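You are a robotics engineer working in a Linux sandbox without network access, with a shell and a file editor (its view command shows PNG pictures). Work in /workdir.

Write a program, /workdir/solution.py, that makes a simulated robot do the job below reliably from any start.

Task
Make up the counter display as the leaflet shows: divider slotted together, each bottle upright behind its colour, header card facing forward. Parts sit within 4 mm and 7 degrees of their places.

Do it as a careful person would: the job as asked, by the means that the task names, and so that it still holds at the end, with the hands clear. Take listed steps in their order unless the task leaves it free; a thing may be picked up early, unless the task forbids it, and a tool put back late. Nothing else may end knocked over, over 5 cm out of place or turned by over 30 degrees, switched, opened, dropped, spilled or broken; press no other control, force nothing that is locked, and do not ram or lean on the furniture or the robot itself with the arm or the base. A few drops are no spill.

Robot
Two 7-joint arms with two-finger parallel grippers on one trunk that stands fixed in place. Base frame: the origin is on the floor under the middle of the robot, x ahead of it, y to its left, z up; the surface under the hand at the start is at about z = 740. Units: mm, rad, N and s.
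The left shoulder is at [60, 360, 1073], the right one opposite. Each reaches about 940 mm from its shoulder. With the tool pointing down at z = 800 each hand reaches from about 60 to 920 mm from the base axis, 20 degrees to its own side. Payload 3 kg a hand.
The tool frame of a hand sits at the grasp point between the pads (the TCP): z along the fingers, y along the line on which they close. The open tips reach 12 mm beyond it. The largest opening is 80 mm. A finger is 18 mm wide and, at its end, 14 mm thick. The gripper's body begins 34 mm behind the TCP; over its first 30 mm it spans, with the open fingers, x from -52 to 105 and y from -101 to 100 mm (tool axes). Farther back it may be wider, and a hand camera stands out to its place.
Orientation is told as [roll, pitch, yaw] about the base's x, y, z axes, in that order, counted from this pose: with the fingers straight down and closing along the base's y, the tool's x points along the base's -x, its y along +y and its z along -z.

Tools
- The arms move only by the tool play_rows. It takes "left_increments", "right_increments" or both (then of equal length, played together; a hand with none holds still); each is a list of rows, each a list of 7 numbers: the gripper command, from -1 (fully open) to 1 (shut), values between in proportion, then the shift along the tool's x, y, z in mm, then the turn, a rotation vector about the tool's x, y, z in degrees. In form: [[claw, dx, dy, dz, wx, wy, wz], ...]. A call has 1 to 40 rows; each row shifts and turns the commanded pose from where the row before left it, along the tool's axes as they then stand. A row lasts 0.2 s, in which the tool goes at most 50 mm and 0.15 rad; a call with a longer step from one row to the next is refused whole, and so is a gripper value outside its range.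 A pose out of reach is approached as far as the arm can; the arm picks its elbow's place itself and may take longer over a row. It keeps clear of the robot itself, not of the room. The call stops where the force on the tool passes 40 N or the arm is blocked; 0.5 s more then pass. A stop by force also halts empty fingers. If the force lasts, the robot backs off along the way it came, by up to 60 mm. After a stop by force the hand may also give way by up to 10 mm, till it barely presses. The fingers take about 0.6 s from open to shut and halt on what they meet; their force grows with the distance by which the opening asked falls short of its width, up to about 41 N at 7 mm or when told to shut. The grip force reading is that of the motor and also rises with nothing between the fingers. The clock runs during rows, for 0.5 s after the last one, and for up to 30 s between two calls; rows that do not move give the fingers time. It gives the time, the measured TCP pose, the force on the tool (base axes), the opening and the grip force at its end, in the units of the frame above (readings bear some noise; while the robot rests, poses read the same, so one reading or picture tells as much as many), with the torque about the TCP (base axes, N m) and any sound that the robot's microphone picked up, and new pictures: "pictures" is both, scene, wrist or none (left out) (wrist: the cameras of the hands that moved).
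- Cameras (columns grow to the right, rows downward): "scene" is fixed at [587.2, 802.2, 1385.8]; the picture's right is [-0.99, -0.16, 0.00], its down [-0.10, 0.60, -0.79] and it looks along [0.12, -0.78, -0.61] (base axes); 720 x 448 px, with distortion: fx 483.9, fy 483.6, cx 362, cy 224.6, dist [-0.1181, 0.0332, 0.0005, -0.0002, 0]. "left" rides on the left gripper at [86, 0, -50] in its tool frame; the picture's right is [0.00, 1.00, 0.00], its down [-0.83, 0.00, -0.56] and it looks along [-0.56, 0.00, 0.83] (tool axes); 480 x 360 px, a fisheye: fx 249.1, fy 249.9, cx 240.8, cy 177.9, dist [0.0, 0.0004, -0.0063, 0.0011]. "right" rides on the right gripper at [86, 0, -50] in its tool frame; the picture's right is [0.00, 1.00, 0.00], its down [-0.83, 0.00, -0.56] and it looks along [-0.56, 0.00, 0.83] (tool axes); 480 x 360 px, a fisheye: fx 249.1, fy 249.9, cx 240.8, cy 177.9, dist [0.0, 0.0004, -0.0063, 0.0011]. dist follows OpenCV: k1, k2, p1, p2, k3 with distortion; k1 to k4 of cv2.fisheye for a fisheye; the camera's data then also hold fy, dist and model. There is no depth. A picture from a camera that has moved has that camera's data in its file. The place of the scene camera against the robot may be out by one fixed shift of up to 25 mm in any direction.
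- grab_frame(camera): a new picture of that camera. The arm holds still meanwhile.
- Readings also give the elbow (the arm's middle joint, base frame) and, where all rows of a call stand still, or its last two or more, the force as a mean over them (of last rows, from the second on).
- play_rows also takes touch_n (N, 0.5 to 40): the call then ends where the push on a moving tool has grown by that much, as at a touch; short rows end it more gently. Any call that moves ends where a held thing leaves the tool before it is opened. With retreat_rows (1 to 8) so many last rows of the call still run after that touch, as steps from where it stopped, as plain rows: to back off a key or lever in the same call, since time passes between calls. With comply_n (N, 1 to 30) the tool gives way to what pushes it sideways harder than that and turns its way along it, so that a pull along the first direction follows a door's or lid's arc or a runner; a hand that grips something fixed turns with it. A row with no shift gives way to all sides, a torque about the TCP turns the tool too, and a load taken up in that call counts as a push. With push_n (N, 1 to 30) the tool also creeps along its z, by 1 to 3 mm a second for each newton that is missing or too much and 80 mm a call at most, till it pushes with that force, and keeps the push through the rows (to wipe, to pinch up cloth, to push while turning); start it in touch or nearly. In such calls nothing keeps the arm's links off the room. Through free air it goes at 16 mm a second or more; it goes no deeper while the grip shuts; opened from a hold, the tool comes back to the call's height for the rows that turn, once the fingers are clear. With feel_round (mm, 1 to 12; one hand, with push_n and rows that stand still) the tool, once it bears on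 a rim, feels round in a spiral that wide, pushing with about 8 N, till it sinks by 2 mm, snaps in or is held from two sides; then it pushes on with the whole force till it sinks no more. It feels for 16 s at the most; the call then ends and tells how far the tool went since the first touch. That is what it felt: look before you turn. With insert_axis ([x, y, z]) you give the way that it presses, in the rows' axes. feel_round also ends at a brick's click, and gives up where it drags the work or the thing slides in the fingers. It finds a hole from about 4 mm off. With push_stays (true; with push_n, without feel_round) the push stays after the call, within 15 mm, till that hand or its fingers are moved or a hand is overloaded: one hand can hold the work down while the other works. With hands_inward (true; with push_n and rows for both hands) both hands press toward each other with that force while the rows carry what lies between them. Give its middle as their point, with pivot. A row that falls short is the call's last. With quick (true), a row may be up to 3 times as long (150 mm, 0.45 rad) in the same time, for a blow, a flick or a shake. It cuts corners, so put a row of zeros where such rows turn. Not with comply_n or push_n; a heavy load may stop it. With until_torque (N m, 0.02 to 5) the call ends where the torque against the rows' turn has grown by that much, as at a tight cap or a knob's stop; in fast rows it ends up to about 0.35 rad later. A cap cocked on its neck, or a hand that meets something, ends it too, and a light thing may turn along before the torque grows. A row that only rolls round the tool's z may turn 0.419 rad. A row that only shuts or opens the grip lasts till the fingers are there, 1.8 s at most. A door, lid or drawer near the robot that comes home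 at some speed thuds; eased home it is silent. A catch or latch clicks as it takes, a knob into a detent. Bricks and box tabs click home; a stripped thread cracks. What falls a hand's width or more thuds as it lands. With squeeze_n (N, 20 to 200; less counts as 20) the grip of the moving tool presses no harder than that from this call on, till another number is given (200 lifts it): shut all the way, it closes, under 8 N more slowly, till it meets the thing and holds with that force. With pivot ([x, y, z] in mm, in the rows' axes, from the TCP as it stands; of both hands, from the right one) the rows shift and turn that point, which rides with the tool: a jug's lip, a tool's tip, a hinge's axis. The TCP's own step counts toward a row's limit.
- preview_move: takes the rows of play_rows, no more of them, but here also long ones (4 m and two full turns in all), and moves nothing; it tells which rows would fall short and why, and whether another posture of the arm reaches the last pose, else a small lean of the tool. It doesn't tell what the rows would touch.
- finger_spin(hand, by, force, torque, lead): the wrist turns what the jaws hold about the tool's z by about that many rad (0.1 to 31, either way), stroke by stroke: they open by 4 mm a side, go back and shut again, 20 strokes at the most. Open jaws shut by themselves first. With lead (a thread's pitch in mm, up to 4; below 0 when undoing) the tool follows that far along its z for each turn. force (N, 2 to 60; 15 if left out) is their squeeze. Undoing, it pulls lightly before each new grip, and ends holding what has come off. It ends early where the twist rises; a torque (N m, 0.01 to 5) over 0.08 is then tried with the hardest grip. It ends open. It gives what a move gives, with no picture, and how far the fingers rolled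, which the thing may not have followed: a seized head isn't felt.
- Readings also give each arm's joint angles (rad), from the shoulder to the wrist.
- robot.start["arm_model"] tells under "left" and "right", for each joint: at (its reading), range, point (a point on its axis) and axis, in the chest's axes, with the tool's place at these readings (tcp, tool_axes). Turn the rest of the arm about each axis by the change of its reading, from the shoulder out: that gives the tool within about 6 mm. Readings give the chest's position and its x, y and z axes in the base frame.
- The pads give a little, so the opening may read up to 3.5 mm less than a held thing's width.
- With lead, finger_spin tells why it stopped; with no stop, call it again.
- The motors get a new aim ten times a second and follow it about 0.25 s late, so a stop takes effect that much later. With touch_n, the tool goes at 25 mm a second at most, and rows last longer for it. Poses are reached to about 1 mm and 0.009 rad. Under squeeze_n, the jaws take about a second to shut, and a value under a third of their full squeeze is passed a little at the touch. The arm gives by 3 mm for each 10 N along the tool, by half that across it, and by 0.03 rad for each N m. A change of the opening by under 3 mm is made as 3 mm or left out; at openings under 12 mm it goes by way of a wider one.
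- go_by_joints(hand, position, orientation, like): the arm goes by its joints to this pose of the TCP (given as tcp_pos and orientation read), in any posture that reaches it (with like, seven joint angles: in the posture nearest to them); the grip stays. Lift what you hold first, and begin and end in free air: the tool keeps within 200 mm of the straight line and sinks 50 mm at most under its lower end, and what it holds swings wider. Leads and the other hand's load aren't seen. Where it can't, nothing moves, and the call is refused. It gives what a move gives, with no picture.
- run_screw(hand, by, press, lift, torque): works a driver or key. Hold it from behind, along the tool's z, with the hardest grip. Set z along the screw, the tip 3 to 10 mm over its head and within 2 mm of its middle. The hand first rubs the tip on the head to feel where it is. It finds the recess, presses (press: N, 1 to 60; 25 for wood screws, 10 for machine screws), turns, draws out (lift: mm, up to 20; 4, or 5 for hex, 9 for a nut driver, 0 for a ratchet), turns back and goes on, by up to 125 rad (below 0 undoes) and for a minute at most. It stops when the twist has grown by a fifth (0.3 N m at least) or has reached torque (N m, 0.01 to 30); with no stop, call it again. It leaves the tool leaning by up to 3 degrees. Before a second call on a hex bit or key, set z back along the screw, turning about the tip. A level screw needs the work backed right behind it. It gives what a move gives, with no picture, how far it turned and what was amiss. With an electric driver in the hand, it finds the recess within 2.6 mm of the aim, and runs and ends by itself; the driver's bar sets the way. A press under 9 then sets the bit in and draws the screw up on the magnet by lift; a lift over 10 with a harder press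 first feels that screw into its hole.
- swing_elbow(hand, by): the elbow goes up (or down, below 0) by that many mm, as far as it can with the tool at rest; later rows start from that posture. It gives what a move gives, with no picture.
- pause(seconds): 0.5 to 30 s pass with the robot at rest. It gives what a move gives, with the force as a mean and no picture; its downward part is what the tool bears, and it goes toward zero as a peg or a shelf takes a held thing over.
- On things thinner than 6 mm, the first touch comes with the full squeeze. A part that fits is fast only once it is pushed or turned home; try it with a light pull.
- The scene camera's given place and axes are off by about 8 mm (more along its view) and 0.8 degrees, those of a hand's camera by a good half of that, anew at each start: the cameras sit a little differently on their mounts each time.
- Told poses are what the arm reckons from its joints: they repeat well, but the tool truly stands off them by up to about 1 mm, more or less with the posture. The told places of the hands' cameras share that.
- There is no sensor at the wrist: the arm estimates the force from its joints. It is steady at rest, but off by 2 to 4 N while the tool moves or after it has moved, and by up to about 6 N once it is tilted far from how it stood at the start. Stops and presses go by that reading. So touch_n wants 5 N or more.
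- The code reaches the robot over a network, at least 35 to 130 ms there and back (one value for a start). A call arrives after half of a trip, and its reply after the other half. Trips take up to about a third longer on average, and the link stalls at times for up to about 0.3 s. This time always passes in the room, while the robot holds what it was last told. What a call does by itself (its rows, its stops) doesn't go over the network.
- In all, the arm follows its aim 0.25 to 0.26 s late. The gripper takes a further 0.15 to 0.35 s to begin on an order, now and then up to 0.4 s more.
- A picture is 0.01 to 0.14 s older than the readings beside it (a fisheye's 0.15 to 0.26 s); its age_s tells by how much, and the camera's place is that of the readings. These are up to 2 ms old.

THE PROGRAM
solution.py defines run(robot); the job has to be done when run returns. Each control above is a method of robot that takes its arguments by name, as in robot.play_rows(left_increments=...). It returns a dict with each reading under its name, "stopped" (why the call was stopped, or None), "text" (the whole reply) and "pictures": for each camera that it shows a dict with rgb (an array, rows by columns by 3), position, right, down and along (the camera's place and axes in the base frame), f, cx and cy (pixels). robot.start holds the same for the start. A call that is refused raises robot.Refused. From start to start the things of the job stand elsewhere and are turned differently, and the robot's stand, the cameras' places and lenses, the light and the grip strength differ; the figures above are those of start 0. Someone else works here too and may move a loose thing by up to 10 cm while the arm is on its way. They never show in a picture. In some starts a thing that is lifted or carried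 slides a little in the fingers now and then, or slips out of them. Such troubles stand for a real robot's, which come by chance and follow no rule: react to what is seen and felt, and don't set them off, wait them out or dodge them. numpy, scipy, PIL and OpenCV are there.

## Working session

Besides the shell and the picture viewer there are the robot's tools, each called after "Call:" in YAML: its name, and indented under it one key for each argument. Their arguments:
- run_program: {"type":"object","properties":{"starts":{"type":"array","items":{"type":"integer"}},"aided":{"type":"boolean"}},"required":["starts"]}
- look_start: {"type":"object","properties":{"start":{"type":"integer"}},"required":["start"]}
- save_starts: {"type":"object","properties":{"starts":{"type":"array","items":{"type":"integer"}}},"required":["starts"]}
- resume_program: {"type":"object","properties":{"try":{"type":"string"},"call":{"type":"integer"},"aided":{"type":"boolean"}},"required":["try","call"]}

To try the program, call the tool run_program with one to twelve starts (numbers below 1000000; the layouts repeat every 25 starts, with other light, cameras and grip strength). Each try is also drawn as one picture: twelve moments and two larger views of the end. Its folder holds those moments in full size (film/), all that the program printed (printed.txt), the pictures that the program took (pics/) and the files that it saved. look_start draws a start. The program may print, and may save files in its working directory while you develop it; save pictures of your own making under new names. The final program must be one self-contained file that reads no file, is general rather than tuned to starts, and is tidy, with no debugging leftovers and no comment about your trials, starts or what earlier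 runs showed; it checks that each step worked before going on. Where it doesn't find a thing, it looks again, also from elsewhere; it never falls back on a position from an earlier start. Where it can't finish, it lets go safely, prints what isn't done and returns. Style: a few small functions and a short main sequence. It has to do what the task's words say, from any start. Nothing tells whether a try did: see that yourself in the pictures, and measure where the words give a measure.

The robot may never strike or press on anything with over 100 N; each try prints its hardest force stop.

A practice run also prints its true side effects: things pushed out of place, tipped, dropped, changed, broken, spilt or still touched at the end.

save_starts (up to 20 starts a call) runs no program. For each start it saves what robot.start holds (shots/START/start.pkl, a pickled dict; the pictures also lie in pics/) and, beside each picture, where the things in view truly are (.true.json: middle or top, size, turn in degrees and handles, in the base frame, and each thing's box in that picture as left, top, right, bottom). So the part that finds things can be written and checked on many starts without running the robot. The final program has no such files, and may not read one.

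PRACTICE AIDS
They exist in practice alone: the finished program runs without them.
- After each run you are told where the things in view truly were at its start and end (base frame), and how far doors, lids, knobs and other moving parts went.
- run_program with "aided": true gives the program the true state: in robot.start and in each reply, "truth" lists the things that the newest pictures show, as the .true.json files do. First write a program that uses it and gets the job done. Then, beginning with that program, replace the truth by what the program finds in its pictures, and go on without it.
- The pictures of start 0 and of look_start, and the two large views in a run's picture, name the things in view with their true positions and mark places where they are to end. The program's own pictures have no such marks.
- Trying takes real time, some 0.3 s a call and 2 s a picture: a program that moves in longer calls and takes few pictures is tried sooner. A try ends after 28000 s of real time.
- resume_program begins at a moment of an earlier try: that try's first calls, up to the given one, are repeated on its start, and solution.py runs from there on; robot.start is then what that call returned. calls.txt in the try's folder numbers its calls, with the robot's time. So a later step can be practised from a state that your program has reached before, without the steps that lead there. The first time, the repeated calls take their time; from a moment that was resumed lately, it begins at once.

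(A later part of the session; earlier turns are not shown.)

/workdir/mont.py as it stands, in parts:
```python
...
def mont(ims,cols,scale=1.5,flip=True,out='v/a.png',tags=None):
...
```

```bash
cd /workdir; ls; cat lib0.py; cat lib1.py; cat mont.py
```

```text
ba0.py
cal4.npy
ex1.py
ex2.py
ex3.py
ex4.py
ex5.py
ex6.py
lib0.py
lib1.py
mont.py
pics
rect.py
runs
shots
solution.py
start0
summ.py
v
import numpy as np, cv2, pickle
from scipy.spatial.transform import Rotation as Rot
R0=np.diag([-1.,1.,-1.])
def rot_of(o): return Rot.from_euler('xyz',o).as_matrix()@R0
def rpy_of(R): return Rot.from_matrix(R@R0.T).as_euler('xyz')
def project(c,P):
    P=np.asarray(P,float); d=P-np.asarray(c['position'])
    x=d@np.asarray(c['right']); y=d@np.asarray(c['down']); z=d@np.asarray(c['along'])
    k=c['dist']
    if c['model']=='fisheye':
        r=np.hypot(x,y); t=np.arctan2(r,z); t2=t*t
        s=t*(1+t2*(k[0]+t2*(k[1]+t2*(k[2]+t2*k[3]))))/np.maximum(r,1e-9)
        u,v=x*s,y*s
    else:
        x=x/z;y=y/z;r2=x*x+y*y;g=1+r2*(k[0]+r2*(k[1]+r2*k[4]))
        u=x*g+2*k[2]*x*y+k[3]*(r2+2*x*x); v=y*g+k[2]*(r2+2*y*y)+2*k[3]*x*y
    return np.stack([c['cx']+c['f']*u,c['cy']+c['fy']*v],-1)
def rays(c,uv):
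    uv=np.asarray(uv,float); sh=uv.shape[:-1]; uv=uv.reshape(-1,1,2)
    K=np.array([[c['f'],0,c['cx']],[0,c['fy'],c['cy']],[0,0,1]])
    if c['model']=='fisheye': n=cv2.fisheye.undistortPoints(uv,K,np.array(c['dist'],float))
    else: n=cv2.undistortPoints(uv,K,np.array(c['dist'],float))
    n=n.reshape(-1,2)
    d=n[:,:1]*np.asarray(c['right'])+n[:,1:]*np.asarray(c['down'])+np.asarray(c['along'])
    d/=np.linalg.norm(d,axis=1,keepdims=True)
    return d.reshape(*sh,3)
def onz(c,uv,z):
    d=rays(c,uv); p=np.asarray(c['position'])
    return p+d*((z-p[2])/d[...,2:])
class Bot:
    def __init__(s,robot):
        s.r=robot; s.last=robot.start; s.claw={'left':-1,'right':-1}; s.shots=[]
    def pose(s,h): return np.array(s.last[h+'_tcp_pos'],float),rot_of(s.last[h+'_orientation'])
    def rows(s,h,p,R,step=40,ang=0.13,claw=None,start=None):
        p0,Ra=start or s.pose(h)
        if claw is not None: s.claw[h]=claw
        rv=Rot.from_matrix(Ra.T@R).as_rotvec()
        n=max(1,int(np.ceil(max(np.linalg.norm(p-p0)/step,np.linalg.norm(rv)/ang))))
        out=[];Rc=Ra
        for i in range(n):
            out.append([s.claw[h],*(Rc.T@(p-p0)/n),*np.degrees(rv/n)])
            Rc=Rc@Rot.from_rotvec(rv/n).as_matrix()
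        return [[float(x) for x in r] for r in out]
    def move(s,h,p,R,step=40,ang=0.13,claw=None,**kw):
        rows=s.rows(h,np.asarray(p,float),R,step,ang,claw)
        for i in range(0,len(rows),40):
            s.last=s.r.play_rows(**{h+'_increments':rows[i:i+40]},**kw)
            if s.last['stopped']: print('STOP',s.last['stopped']);break
        q,Q=s.pose(h)
        print(h,'->',np.round(p,1),'err',np.round(q-p,1),np.round(np.degrees(Rot.from_matrix(Q@R.T).as_rotvec()),2),'q',s.last[h+'_joint angles'],'F',s.last[h+'_ft_force'],'gap',s.last[h+'_finger_gap'],'t',s.last['clock'])
        return s.last
    def shot(s,cam,tag=''):
        r=s.r.grab_frame(camera=cam)
        c=r['pictures'][cam]; c=dict(c); c['tag']=tag; c['cam']=cam; c['read']={k:v for k,v in r.items() if k!='pictures'}
        s.shots.append(c); return c
    def save(s,name='shots.pkl'): pickle.dump(s.shots,open(name,'wb'))
CAMP=np.array([86.,0,-50]); CAMA=np.array([-0.5628,0,0.8266])
def look_pose(target,dist,yaw,dip):
    """camera looks at target from dist, heading yaw (deg), dip below horizontal (deg)"""
    pitch=-(np.radians(90-dip)-np.arctan2(0.5628,0.8266))
    R=rot_of([0,pitch,np.radians(yaw)])
    return np.asarray(target,float)-dist*(R@CAMA)-R@CAMP,R
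class Bot(Bot):
    def __init__(s,robot):
        super().__init__(robot); s.cmd={h:s.pose(h) for h in ('left','right')}; s.T={}
        s.note(robot.start)
    def note(s,r):
        if r.get('truth'): s.truth=r['truth']
    def move(s,h,p,R,step=40,ang=0.13,claw=None,tag='',**kw):
        p=np.asarray(p,float)
        rows=s.rows(h,p,R,step,ang,claw,start=s.cmd[h])
        s.cmd[h]=(p,R)
        for i in range(0,len(rows),40):
            s.last=s.r.play_rows(**{h+'_increments':rows[i:i+40]},**kw)
            if s.last['stopped']: print('STOP',s.last['stopped']); s.cmd[h]=s.pose(h); break
        q,Q=s.pose(h)
        extra=[l for l in s.last['text'].split('\n') if not l.startswith(('left_','right_','chest','clock','left joints','right joints','truth','pictures'))]
        print(tag,h[0],np.round(p,1),'e',np.round(q-p,1),np.round(np.degrees(Rot.from_matrix(Q@R.T).as_rotvec()),1),'F',s.last[h+'_ft_force'],'gap',s.last[h+'_finger_gap'],s.last[h+'_grasp_force'],'t',s.last['clock'],extra or '')
        return s.last
    def grip(s,h,gap,**kw):
        return s.move(h,*s.cmd[h],claw=1-gap/40,tag='grip',**kw)
    def by(s,h,d,**kw): return s.move(h,s.cmd[h][0]+np.asarray(d,float),s.cmd[h][1],**kw)
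    def shot(s,cam,tag='',show=None):
        c=super().shot(cam,tag); c['read']={k:v for k,v in s.last.items() if k not in('pictures','truth')}
        r=s.r_last if 0 else None
        return c
    def tell(s,cam,*names,tag=''):
        r=s.r.grab_frame(camera=cam); c=dict(r['pictures'][cam]); c['tag']=tag;c['cam']=cam;c['read']={k:v for k,v in s.last.items() if k not in('pictures','truth')}; s.shots.append(c)
        for t in r.get('truth') or []:
            if any(n in t['name'] for n in names): print('   ',t['name'],t['centre'],t['yaw'],t['tilt'],t['foot_top_z'])
def frame(yaw):
    a=np.radians(yaw); return np.array([np.cos(a),np.sin(a),0]),np.array([-np.sin(a),np.cos(a),0])
Z=np.array([0,0,1.])
def down(yaw,tilt=0): return rot_of([0,np.radians(-tilt),np.radians(yaw)])
import sys,pickle,cv2,numpy as np
def mont(ims,cols,scale=1.5,flip=True,out='v/a.png',tags=None):
    t=[]
    for i,im in enumerate(ims):
        if flip: im=im[::-1,::-1]
        im=cv2.resize(np.ascontiguousarray(im),None,fx=scale,fy=scale,interpolation=cv2.INTER_CUBIC)
        if tags: cv2.putText(im,str(tags[i]),(5,16),0,0.55,(255,255,0),2)
        t.append(im)
    h=max(x.shape[0] for x in t); w=max(x.shape[1] for x in t)
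    rows=(len(t)+cols-1)//cols
    W=np.zeros((rows*h,cols*w,3),np.uint8)
    for i,x in enumerate(t): W[(i//cols)*h:(i//cols)*h+x.shape[0],(i%cols)*w:(i%cols)*w+x.shape[1]]=x
    cv2.imwrite(out,W[...,::-1])
if __name__=='__main__':
    S=pickle.load(open(sys.argv[1],'rb')); idx=[int(i) for i in sys.argv[2].split(',')]
    mont([S[i]['rgb'] for i in idx],int(sys.argv[3]),float(sys.argv[4]),out=sys.argv[5] if len(sys.argv)>5 else 'v/a.png',tags=[f"{i} {S[i].get('tag','')}" for i in idx])
```

```bash
cd /workdir; cat ba0.py; cat ex6.py; cat summ.py; python3 summ.py | head -80
```

```text
from lib0 import *
from scipy.optimize import least_squares
np.set_printoptions(suppress=True,linewidth=200,precision=3)
def corrected(c,x):
    A=np.array([c['right'],c['down'],c['along']],float).T
    U,_,V=np.linalg.svd(A);A=U@V
    B=A@Rot.from_rotvec(x[3:6]).as_matrix()
    d=dict(c); d['position']=np.asarray(c['position'])+A@x[:3]; d['right'],d['down'],d['along']=B.T
    return d
if __name__=='__main__':
    S=[s for s in pickle.load(open('runs/004_start4/shots.pkl','rb')) if s['cam']=='left']
    sift=cv2.SIFT_create(contrastThreshold=0.02,enable_precise_upscale=True)
    F=[]
    for s in S:
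        g=cv2.cvtColor(s['rgb'],cv2.COLOR_RGB2GRAY); m=np.full(g.shape,255,np.uint8); m[315:]=0; m[245:,70:165]=0; m[245:,320:430]=0
        k,d=sift.detectAndCompute(g,m); F.append((np.array([p.pt for p in k]),d))
    M=[]
    def epi(a,b,ua,ub):
        ra=rays(a,ua); rb=rays(b,ub); t=b['position']-a['position']
        n1=np.cross(t,ra); n2=np.cross(t,rb)
        return (n1*rb).sum(1)/np.sqrt((n1**2).sum(1)+(n2**2).sum(1))*249
    for i in range(len(S)):
        for j in range(i):
            mm=[a for a,b in cv2.BFMatcher().knnMatch(F[i][1],F[j][1],k=2) if a.distance<0.7*b.distance]
            if len(mm)<8: continue
            ua=F[i][0][[m.queryIdx for m in mm]]; ub=F[j][0][[m.trainIdx for m in mm]]
            ok=np.abs(epi(S[i],S[j],ua,ub))<6
            if ok.sum()>6: M.append((i,j,ua[ok],ub[ok]))
    def res(x):
        C=[corrected(s,x) for s in S]
        return np.concatenate([epi(C[i],C[j],ua,ub) for i,j,ua,ub in M])
    r=least_squares(res,np.zeros(6),loss='soft_l1',f_scale=0.3,x_scale=[1,1,1,.003,.003,.003])
    print(r.x[:3],np.degrees(r.x[3:]),len(r.fun),np.median(np.abs(res(np.zeros(6)))),np.median(np.abs(r.fun)))
    print(np.sqrt(np.diag(np.linalg.inv(r.jac.T@r.jac)))*0.3)
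    np.save('cal4.npy',r.x)
    for s in S[:3]:
        R=rot_of(s['read']['left_orientation']); print(R.T@(s['position']-s['read']['left_tcp_pos']),R.T@s['along'],R.T@s['right'],s['position'],s['along'],s['age_s'])
def run(robot):
    b=Bot(robot)
    try: go(b)
    finally: b.save()
def go(b):
    T={}
    def snap(h,tag):
        r=b.r.grab_frame(camera=h); c=dict(r['pictures'][h]); c['tag']=tag;c['cam']=h
        c['read']={k:v for k,v in b.last.items() if k not in('pictures','truth')}; c['truth']=r.get('truth'); b.shots.append(c)
        for t in r.get('truth') or []: T[(t['name'],tuple(t['centre']))]=t
    def eye(p,yaw,dip):
        q,R=look_pose(p,0,yaw,dip); return q,R
    b.move('left',[400,520,1100],down(0)); b.move('right',[400,-520,1100],down(0))
    for h,pts in (('right',[(480,-200),(720,-330)]),('left',[(480,130),(720,260)])):
        for x,y in pts:
            b.move(h,*eye([x,y,1170],0,72)); snap(h,'survey')
        b.move(h,[400,520 if h=='left' else -520,1100],down(0))
    box=[t for t in T.values() if 'box' in t['name']][0]; c=np.array(box['centre'])
    for h,sy,yaws in (('left',360,[30,-60,-150]),('right',-360,[-30,60,150])):
        d=c[:2]-[60,sy]; n=np.linalg.norm(d); p=np.array([60,sy])+d*min(1,770/n)
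        b.move(h,[*p,1000],down(0))
        for yaw in yaws:
            b.move(h,[*p,935],down(yaw)); snap(h,'cal')
        b.move(h,[*p,1000],down(yaws[1]))
        if h=='right':
            bs=sorted([t for t in T.values() if 'bottle' in t['name'] and 'purple' not in t['name']],key=lambda t:t['centre'][0])
            for t in bs[:2]:
                q=np.array(t['centre'][:2])
                b.move(h,[*q,1000],down(0)); b.move(h,[*q,890],down(0)); snap(h,'above '+t['name'])
            q=np.array(bs[0]['centre'][:2])
            b.move(h,[*q,890],down(0),claw=-0.2); b.move(h,[*q,829],down(0),step=20); snap(h,'at')
            b.grip(h,0); snap(h,'gripped'); b.by(h,[0,0,120]); snap(h,'lifted'); b.by(h,[0,0,-112]); b.by(h,[0,0,-12],step=3,touch_n=5); b.grip(h,48); b.by(h,[0,0,100])
            b.move(h,*look_pose([*q,797],150,0,20)) if 0 else None
        b.move(h,[400,520 if h=='left' else -520,1100],down(0))
import json,pickle,numpy as np
for s in range(25):
    T={}
    for c in ['scene','left','right']:
        for t in json.load(open(f'shots/{s}/pics/000_{c}.true.json'))['things']:
            T[(t['name'],tuple(t['centre']))]=t
    d=pickle.load(open(f'shots/{s}/start.pkl','rb'))
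    print('---',s,d['left_tcp_pos'],d['right_tcp_pos'],d['chest position'],d['pictures']['scene']['position'],d['pictures']['scene']['rgb'].shape,d['pictures']['left']['rgb'].shape,d['pictures']['left']['f'],d['pictures']['left']['model'])
    b=[]
    for k,t in T.items():
        if 'bottle' in t['name']: b.append(f"{t['name'].split()[0]}({t['centre'][0]:.0f},{t['centre'][1]:.0f})"); sz=t['size']
        elif 'short' not in t['name']: print('  ',t['name'],t['centre'],t['size'],t['yaw'],t['tilt'])
    print('  ',sum('short' in k[0] for k in T),[t['size'] for k,t in T.items() if 'short' in k[0]][0],len(b),sz,' '.join(b))
--- 0 [555.6, 295.4, 1041.5] [563.9, -191.5, 1010.6] [-0.2, 0.1, 1073.1] [ 587.2  802.2 1385.8] (448, 720, 3) (360, 480, 3) 249.1 fisheye
   counter box [808.0, 113.0, 771.0] [185.0, 101.0, 62.0] -12.0 0
   long divider strip [765.0, 358.0, 777.0] [177.0, 3.0, 58.0] -76.0 0
   header card [817.0, 371.0, 833.0] [177.0, 3.0, 170.0] -76.0 1
   strip stand [712.0, 345.0, 752.0] [60.0, 260.0, 24.0] -76.0 0
   3 [86.0, 3.0, 58.0] 9 [40.0, 40.0, 114.0] blue(670,-41) white(588,-137) pink(623,-311) orange(734,-136) blue(740,-295) white(889,-102) orange(860,-213) pink(904,-302) purple(725,-232)
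--- 1 [592.7, 288.4, 1086.7] [615.4, -285.1, 1001.9] [-0.0, -0.1, 1072.9] [-141.6 1613.6 1942.9] (448, 720, 3) (360, 480, 3) 249.1 fisheye
   counter box [808.0, 72.0, 771.0] [185.0, 101.0, 62.0] -19.0 0
   long divider strip [784.0, 254.0, 777.0] [177.0, 3.0, 58.0] -75.0 0
   header card [835.0, 268.0, 833.0] [177.0, 3.0, 170.0] -75.0 1
   strip stand [731.0, 240.0, 752.0] [60.0, 260.0, 24.0] -75.0 0
   3 [86.0, 3.0, 58.0] 9 [40.0, 40.0, 114.0] blue(764,-75) white(656,-202) pink(565,-374) orange(670,-98) blue(693,-419) white(846,-209) orange(733,-186) pink(887,-395) purple(725,-282)
--- 2 [588.6, 129.5, 1077.9] [482.2, -326.6, 996.1] [-0.0, 0.0, 1073.1] [ 527.3 -615.5 1626.5] (448, 720, 3) (360, 480, 3) 249.1 fisheye
   counter box [770.0, -114.0, 771.0] [185.0, 101.0, 62.0] 15.0 0
   long divider strip [820.0, 210.0, 777.0] [177.0, 3.0, 58.0] -85.0 0
   header card [873.0, 214.0, 833.0] [177.0, 3.0, 170.0] -85.0 1
   strip stand [765.0, 205.0, 752.0] [60.0, 260.0, 24.0] -85.0 0
   3 [86.0, 3.0, 58.0] 9 [40.0, 40.0, 114.0] blue(752,-237) white(598,-310) pink(599,-452) orange(601,-182) blue(679,-465) white(825,-241) orange(746,-302) pink(777,-476) purple(725,-382)
--- 3 [467.9, 249.2, 1010.8] [539.7, -236.4, 1070.5] [0.1, 0.0, 1073.0] [ 263.1 -706.  1357.6] (448, 720, 3) (360, 480, 3) 249.1 fisheye
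   counter box [620.0, 122.0, 771.0] [185.0, 101.0, 62.0] 101.0 0
   long divider strip [747.0, 333.0, 777.0] [177.0, 3.0, 58.0] -87.0 0
   header card [800.0, 336.0, 833.0] [177.0, 3.0, 170.0] -87.0 1
   strip stand [692.0, 330.0, 752.0] [60.0, 260.0, 24.0] -87.0 0
   3 [86.0, 3.0, 58.0] 9 [40.0, 40.0, 114.0] blue(496,-132) white(488,-215) pink(509,-339) orange(639,-82) blue(575,-327) white(720,-70) orange(715,-258) pink(774,-321) purple(575,-232)
--- 4 [576.7, 183.4, 1079.0] [560.7, -323.7, 1074.9] [0.0, -0.1, 1073.2] [ 102.4  589.1 1446.6] (448, 720, 3) (360, 480, 3) 249.1 fisheye
   counter box [605.0, -41.0, 771.0] [185.0, 101.0, 62.0] 46.0 0
   long divider strip [543.0, 309.0, 777.0] [177.0, 3.0, 58.0] -69.0 0
   header card [593.0, 329.0, 833.0] [177.0, 3.0, 170.0] -69.0 1
   strip stand [492.0, 289.0, 752.0] [60.0, 260.0, 24.0] -69.0 0
   3 [86.0, 3.0, 58.0] 9 [40.0, 40.0, 114.0] blue(461,-109) white(429,-226) pink(421,-295) orange(500,-200) blue(501,-402) white(620,-204) orange(679,-297) pink(666,-390) purple(525,-282)
--- 5 [418.5, 578.2, 1054.9] [564.2, -406.6, 1065.8] [-0.0, -0.0, 1073.0] [ 201.6  470.3 1749. ] (448, 720, 3) (360, 480, 3) 249.1 fisheye
   counter box [770.0, -122.0, 771.0] [185.0, 101.0, 62.0] -17.0 0
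   long divider strip [790.0, 183.0, 777.0] [177.0, 3.0, 58.0] -75.0 0
   header card [842.0, 197.0, 833.0] [177.0, 3.0, 170.0] -75.0 1
   3 [86.0, 3.0, 58.0] 9 [40.0, 40.0, 114.0] blue(616,-237) white(586,-332) pink(603,-412) orange(698,-289) blue(700,-502) white(839,-297) orange(927,-315) pink(815,-509) purple(725,-382)
--- 6 [553.0, 275.3, 1091.8] [498.9, -271.0, 1068.9] [0.0, -0.0, 1073.0] [ 521.8 -681.5 1373.9] (448, 720, 3) (360, 480, 3) 249.1 fisheye
   counter box [744.0, 64.0, 771.0] [185.0, 101.0, 62.0] 131.0 0
   long divider strip [806.0, 312.0, 777.0] [177.0, 3.0, 58.0] -60.0 0
   header card [852.0, 339.0, 833.0] [177.0, 3.0, 170.0] -60.0 1
   strip stand [758.0, 285.0, 752.0] [60.0, 260.0, 24.0] -60.0 0
   3 [86.0, 3.0, 58.0] 9 [40.0, 40.0, 114.0] blue(674,-144) white(660,-220) pink(671,-306) orange(772,-109) blue(776,-359) white(886,-90) orange(894,-226) pink(920,-333) purple(775,-232)
--- 7 [607.6, 333.4, 1043.6] [516.7, -188.5, 1049.5] [0.2, 0.1, 1073.1] [ 492.9  823.  1396.1] (448, 720, 3) (360, 480, 3) 249.1 fisheye
   counter box [758.0, 187.0, 771.0] [185.0, 101.0, 62.0] 167.0 0
   long divider strip [673.0, 416.0, 777.0] [177.0, 3.0, 58.0] -88.0 0
   header card [726.0, 418.0, 833.0] [177.0, 3.0, 170.0] -88.0 1
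   strip stand [618.0, 414.0, 752.0] [60.0, 260.0, 24.0] -88.0 0
   3 [86.0, 3.0, 58.0] 9 [40.0, 40.0, 114.0] blue(553,0) white(536,-116) pink(548,-302) orange(647,-67) blue(519,-219) white(754,-60) orange(845,-174) pink(798,-277) purple(625,-182)
--- 8 [626.9, 164.8, 1008.7] [547.4, -286.5, 991.8] [-0.1, -0.0, 1073.0] [ 417.7  200.  1747.1] (448, 720, 3) (360, 480, 3) 249.1 fisheye
   counter box [522.0, 23.0, 771.0] [185.0, 101.0, 62.0] 145.0 0
   long divider strip [649.0, 275.0, 777.0] [177.0, 3.0, 58.0] -74.0 0
   header card [700.0, 289.0, 833.0] [177.0, 3.0, 170.0] -74.0 1
   strip stand [596.0, 260.0, 752.0] [60.0, 260.0, 24.0] -74.0 0
   3 [86.0, 3.0, 58.0] 9 [40.0, 40.0, 114.0] blue(414,-168) white(453,-287) pink(373,-352) orange(518,-128) blue(514,-358) white(683,-127) orange(724,-208) pink(628,-278) purple(525,-282)
--- 9 [629.9, 302.6, 1045.9] [611.7, -182.3, 1050.0] [-0.1, -0.0, 1073.1] [ 255.4 1397.3 1788.5] (448, 720, 3) (360, 480, 3) 249.1 fisheye
   counter box [760.0, 134.0, 771.0] [185.0, 101.0, 62.0] 174.0 0
   long divider strip [875.0, 406.0, 777.0] [177.0, 3.0, 58.0] -120.0 0
   header card [921.0, 379.0, 833.0] [177.0, 3.0, 170.0] -120.0 1
   strip stand [827.0, 434.0, 752.0] [60.0, 260.0, 24.0] -120.0 0
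   3 [86.0, 3.0, 58.0] 9 [40.0, 40.0, 114.0] blue(633,16) white(637,-173) pink(646,-308) orange(665,-83) blue(725,-249) white(804,-37) orange(824,-164) pink(938,-160) purple(725,-182)
--- 10 [578.8, 276.2, 1073.0] [507.9, -184.9, 1010.4] [0.1, 0.0, 1073.1] [ 509.6 -684.1 1438.3] (448, 720, 3) (360, 480, 3) 249.1 fisheye
   counter box [651.0, 32.0, 771.0] [185.0, 101.0, 62.0] -119.0 0
   long divider strip [771.0, 247.0, 777.0] [177.0, 3.0, 58.0] -112.0 0
   header card [821.0, 228.0, 833.0] [177.0, 3.0, 170.0] -112.0 1
   strip stand [720.0, 268.0, 752.0] [60.0, 260.0, 24.0] -112.0 0
   3 [86.0, 3.0, 58.0] 9 [40.0, 40.0, 114.0] blue(678,-131) white(582,-272) pink(550,-392) orange(601,-204) blue(655,-401) white(877,-82) orange(837,-189) pink(743,-256) purple(675,-282)
--- 11 [596.1, 353.7, 1010.6] [626.1, -202.8, 1021.1] [0.2, -0.0, 1073.0] [ 225.  -128.7 2085.3] (448, 720, 3) (360, 480, 3) 249.1 fisheye
   counter box [629.0, 162.0, 771.0] [185.0, 101.0, 62.0] -16.0 0
   long divider strip [794.0, 375.0, 777.0] [177.0, 3.0, 58.0] -62.0 0
   header card [842.0, 400.0, 833.0] [177.0, 3.0, 170.0] -62.0 1
   strip stand [746.0, 350.0, 752.0] [60.0, 260.0, 24.0] -62.0 0
   3 [86.0, 3.0, 58.0] 9 [40.0, 40.0, 114.0] blue(559,-157) white(569,-248) pink(563,-334) orange(758,-68) blue(677,-344) white(673,-38) orange(798,-151) pink(858,-257) purple(675,-232)
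--- 12 [582.1, 152.0, 1052.1] [590.6, -271.8, 1027.5] [0.1, 0.0, 1073.1] [ 244.8  845.6 1663. ] (448, 720, 3) (360, 480, 3) 249.1 fisheye
   counter box [693.0, -20.0, 771.0] [185.0, 101.0, 62.0] 176.0 0
   long divider strip [709.0, 255.0, 777.0] [177.0, 3.0, 58.0] -111.0 0
   header card [759.0, 236.0, 833.0] [177.0, 3.0, 170.0] -111.0 1
   strip stand [658.0, 274.0, 752.0] [60.0, 260.0, 24.0] -111.0 0
   3 [86.0, 3.0, 58.0] 9 [40.0, 40.0, 114.0] blue(553,-132) white(464,-262) pink(457,-451) orange(592,-233) blue(537,-440) white(763,-199) orange(776,-323) pink(666,-416) purple(575,-332)
--- 13 [595.5, 154.1, 1002.2] [596.7, -315.4, 1032.5] [-0.0, -0.0, 1073.0] [ 334.3  905.8 2087. ] (448, 720, 3) (360, 480, 3) 249.1 fisheye
   counter box [733.0, -54.0, 771.0] [185.0, 101.0, 62.0] -162.0 0
   long divider strip [866.0, 152.0, 777.0] [177.0, 3.0, 58.0] -103.0 0
```

```bash
cd /workdir; ls runs | head -40; python3 mont.py runs/010_start100/shots.pkl 0,1,2,3,4,5,6,7,8,9,10,11 4 1.0 v/a.png; python3 mont.py runs/010_start109/shots.pkl 0,1,2,3,4,5,6,7,8,9,10,11 4 1.0 v/b.png
```

```text
002_start1
004_start4
005_start22
006_start4
007_start4
008_start4
009_start4
010_start100
010_start101
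010_start102
010_start103
010_start104
010_start105
010_start106
010_start107
010_start108
010_start109
010_start113
010_start122
```

View /workdir/v/a.png

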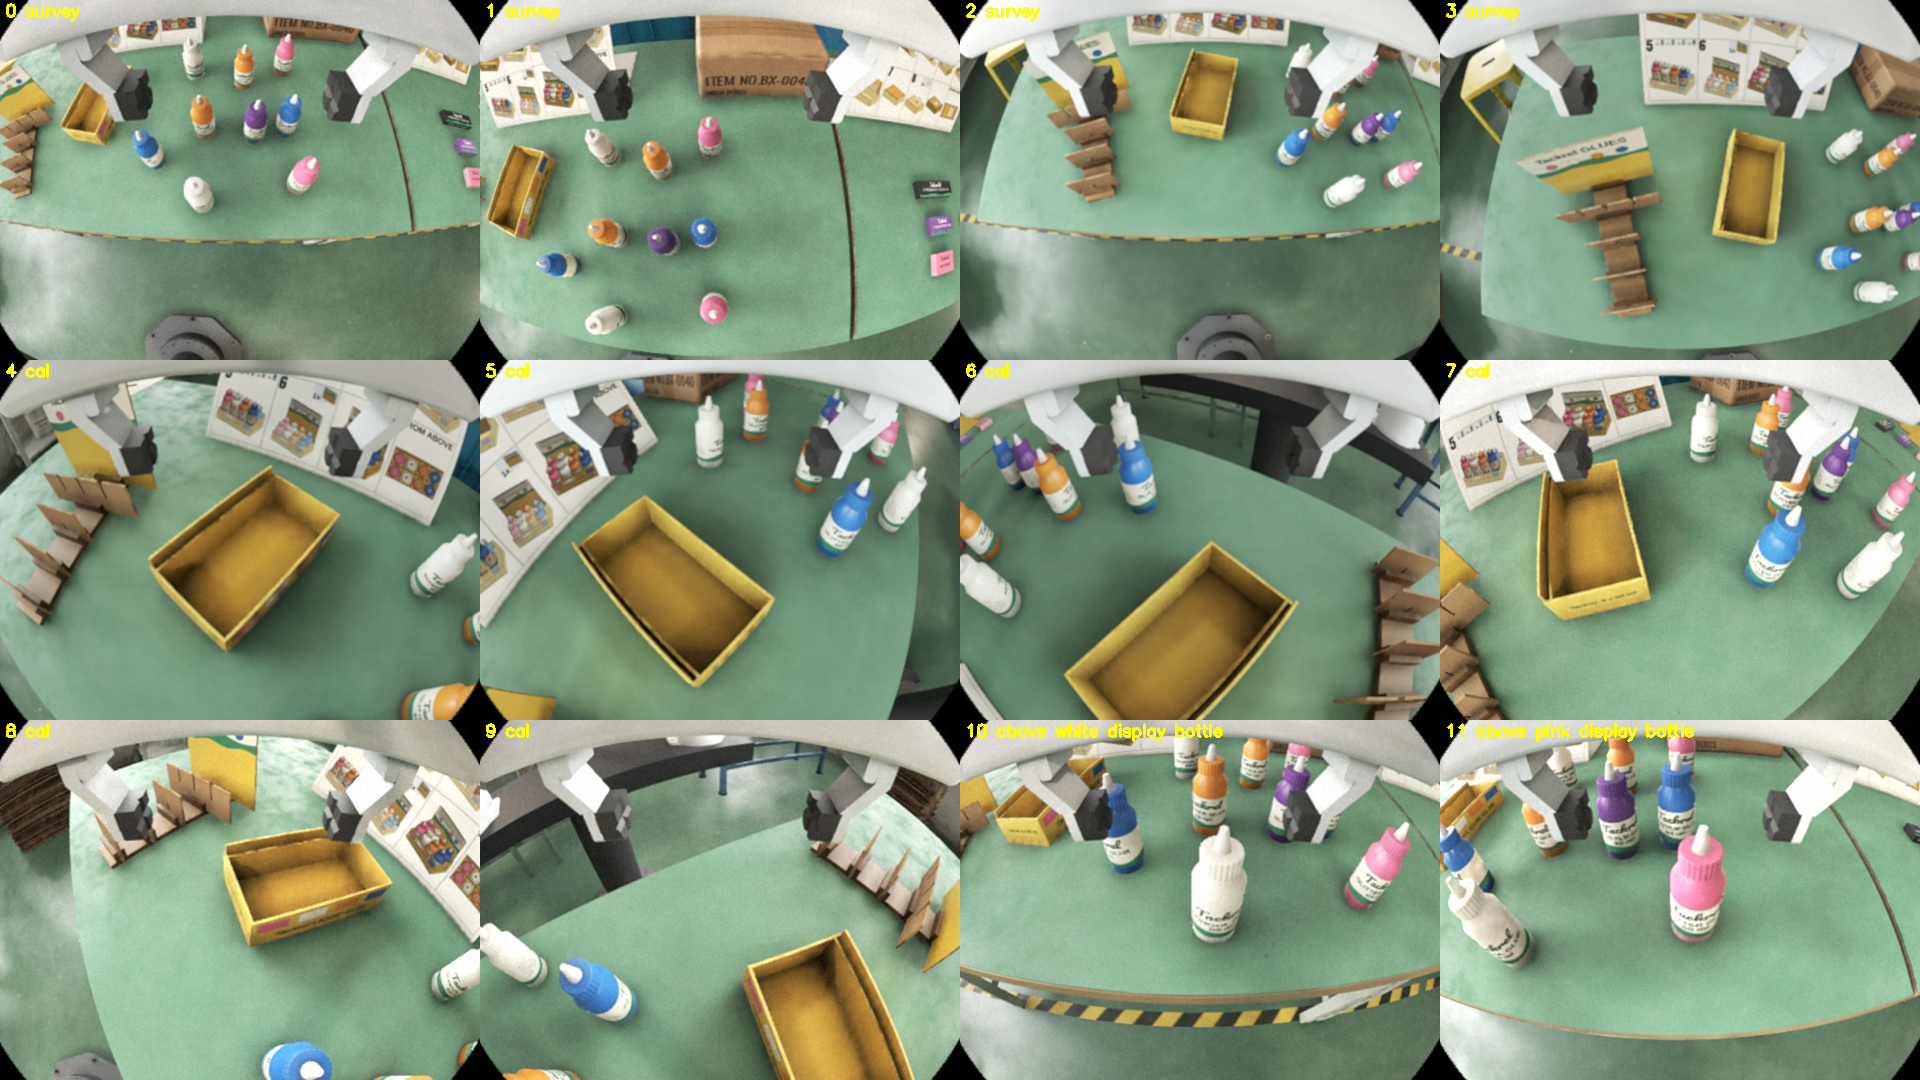

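View /workdir/v/b.png

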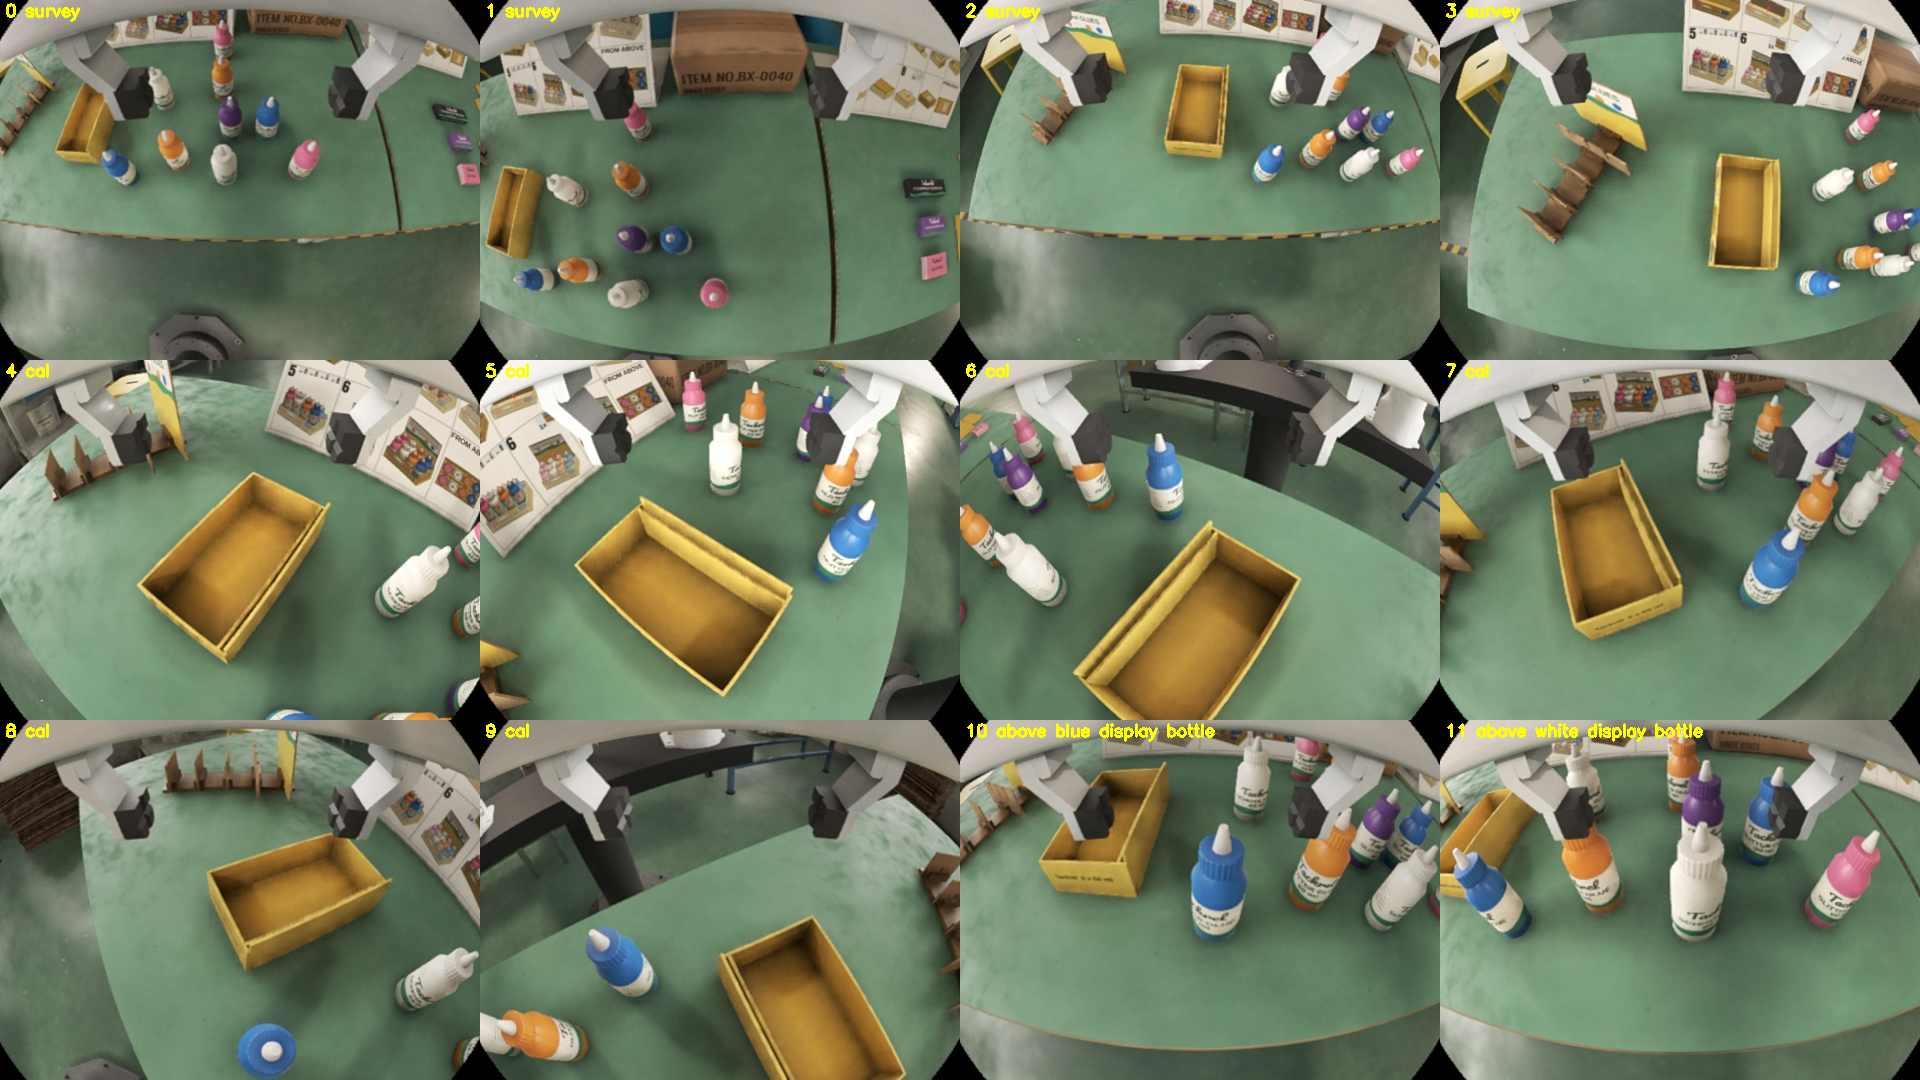

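```bash
cd /workdir; cat > /tmp/a.py <<'E'
import pickle,numpy as np,cv2,sys
sys.path.insert(0,'/workdir')
from mont import mont
ims=[]
for s in [100,101,102,103,104,105,106,107,108,109,113,122]:
    S=pickle.load(open(f'runs/010_start{s}/shots.pkl','rb'))
    c=S[10+(s%2)]
    ims.append(c['rgb'][120:275,195:290])
    if s==100: print({k:v for k,v in c.items() if k not in('rgb','truth','read')}); print(c['truth'][0]); print(S[10]['read']['text'][:900])
mont(ims,6,3.4,out='v/a.png')
E
python3 /tmp/a.py
```

```text
{'position': array([ 472.4, -120.8,  940. ]), 'right': array([ 2.7e-03,  1.0e+00, -1.0e-04]), 'down': array([ 0.8271, -0.0022,  0.562 ]), 'along': array([ 0.562 , -0.0016, -0.8271]), 'f': 249.1, 'cx': 240.8, 'cy': 177.9, 'fy': 249.9, 'dist': array([ 0.    ,  0.0004, -0.0063,  0.0011]), 'model': 'fisheye', 'age_s': 0.194, 'tag': 'above white display bottle', 'cam': 'right'}
{'name': 'counter box', 'centre': [808.0, 113.0, 771.0], 'size': [185.0, 101.0, 62.0], 'yaw': -12.0, 'tilt': 0, 'foot_top_z': [740.0, 802.0]}
clock: 63.5
left_tcp_pos: [364.7, 500.2, 1099.6]
left_orientation: [-0.002, 0.003, 0.0]
left_ft_force: [1.2, -0.4, -0.6]
left_torque: [-0.04, 0.12, 0.02]
left_finger_gap: 80.0
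left_grasp_force: 0.0
left_joint angles: [-0.506, -0.698, 0.066, 2.635, 0.045, 1.208, -0.471]
left_elbow: [-60.0, 286.9, 1368.0]
right_tcp_pos: [559.5, -121.4, 889.3]
right_orientation: [0.0, 0.0, -0.002]
right_ft_force: [1.2, 0.2, 0.6]
right_torque: [0.0, 0.19, 0.07]
right_finger_gap: 80.0
right_grasp_force: 0.0
right_joint angles: [0.093, 0.305, 0.351, 2.206, -0.171, 0.654, 0.565]
right_elbow: [225.0, -316.0, 1351.0]
right joints allow a turn about the tool's z of: [1.571, -4.712]
chest position: [-0.1, 0.1, 1072.9]
chest axes: [[1.0, 0.0, 0.0001], [0.0, 1.0, 0.0], [-0.0001, 0.0, 1.0]]
```

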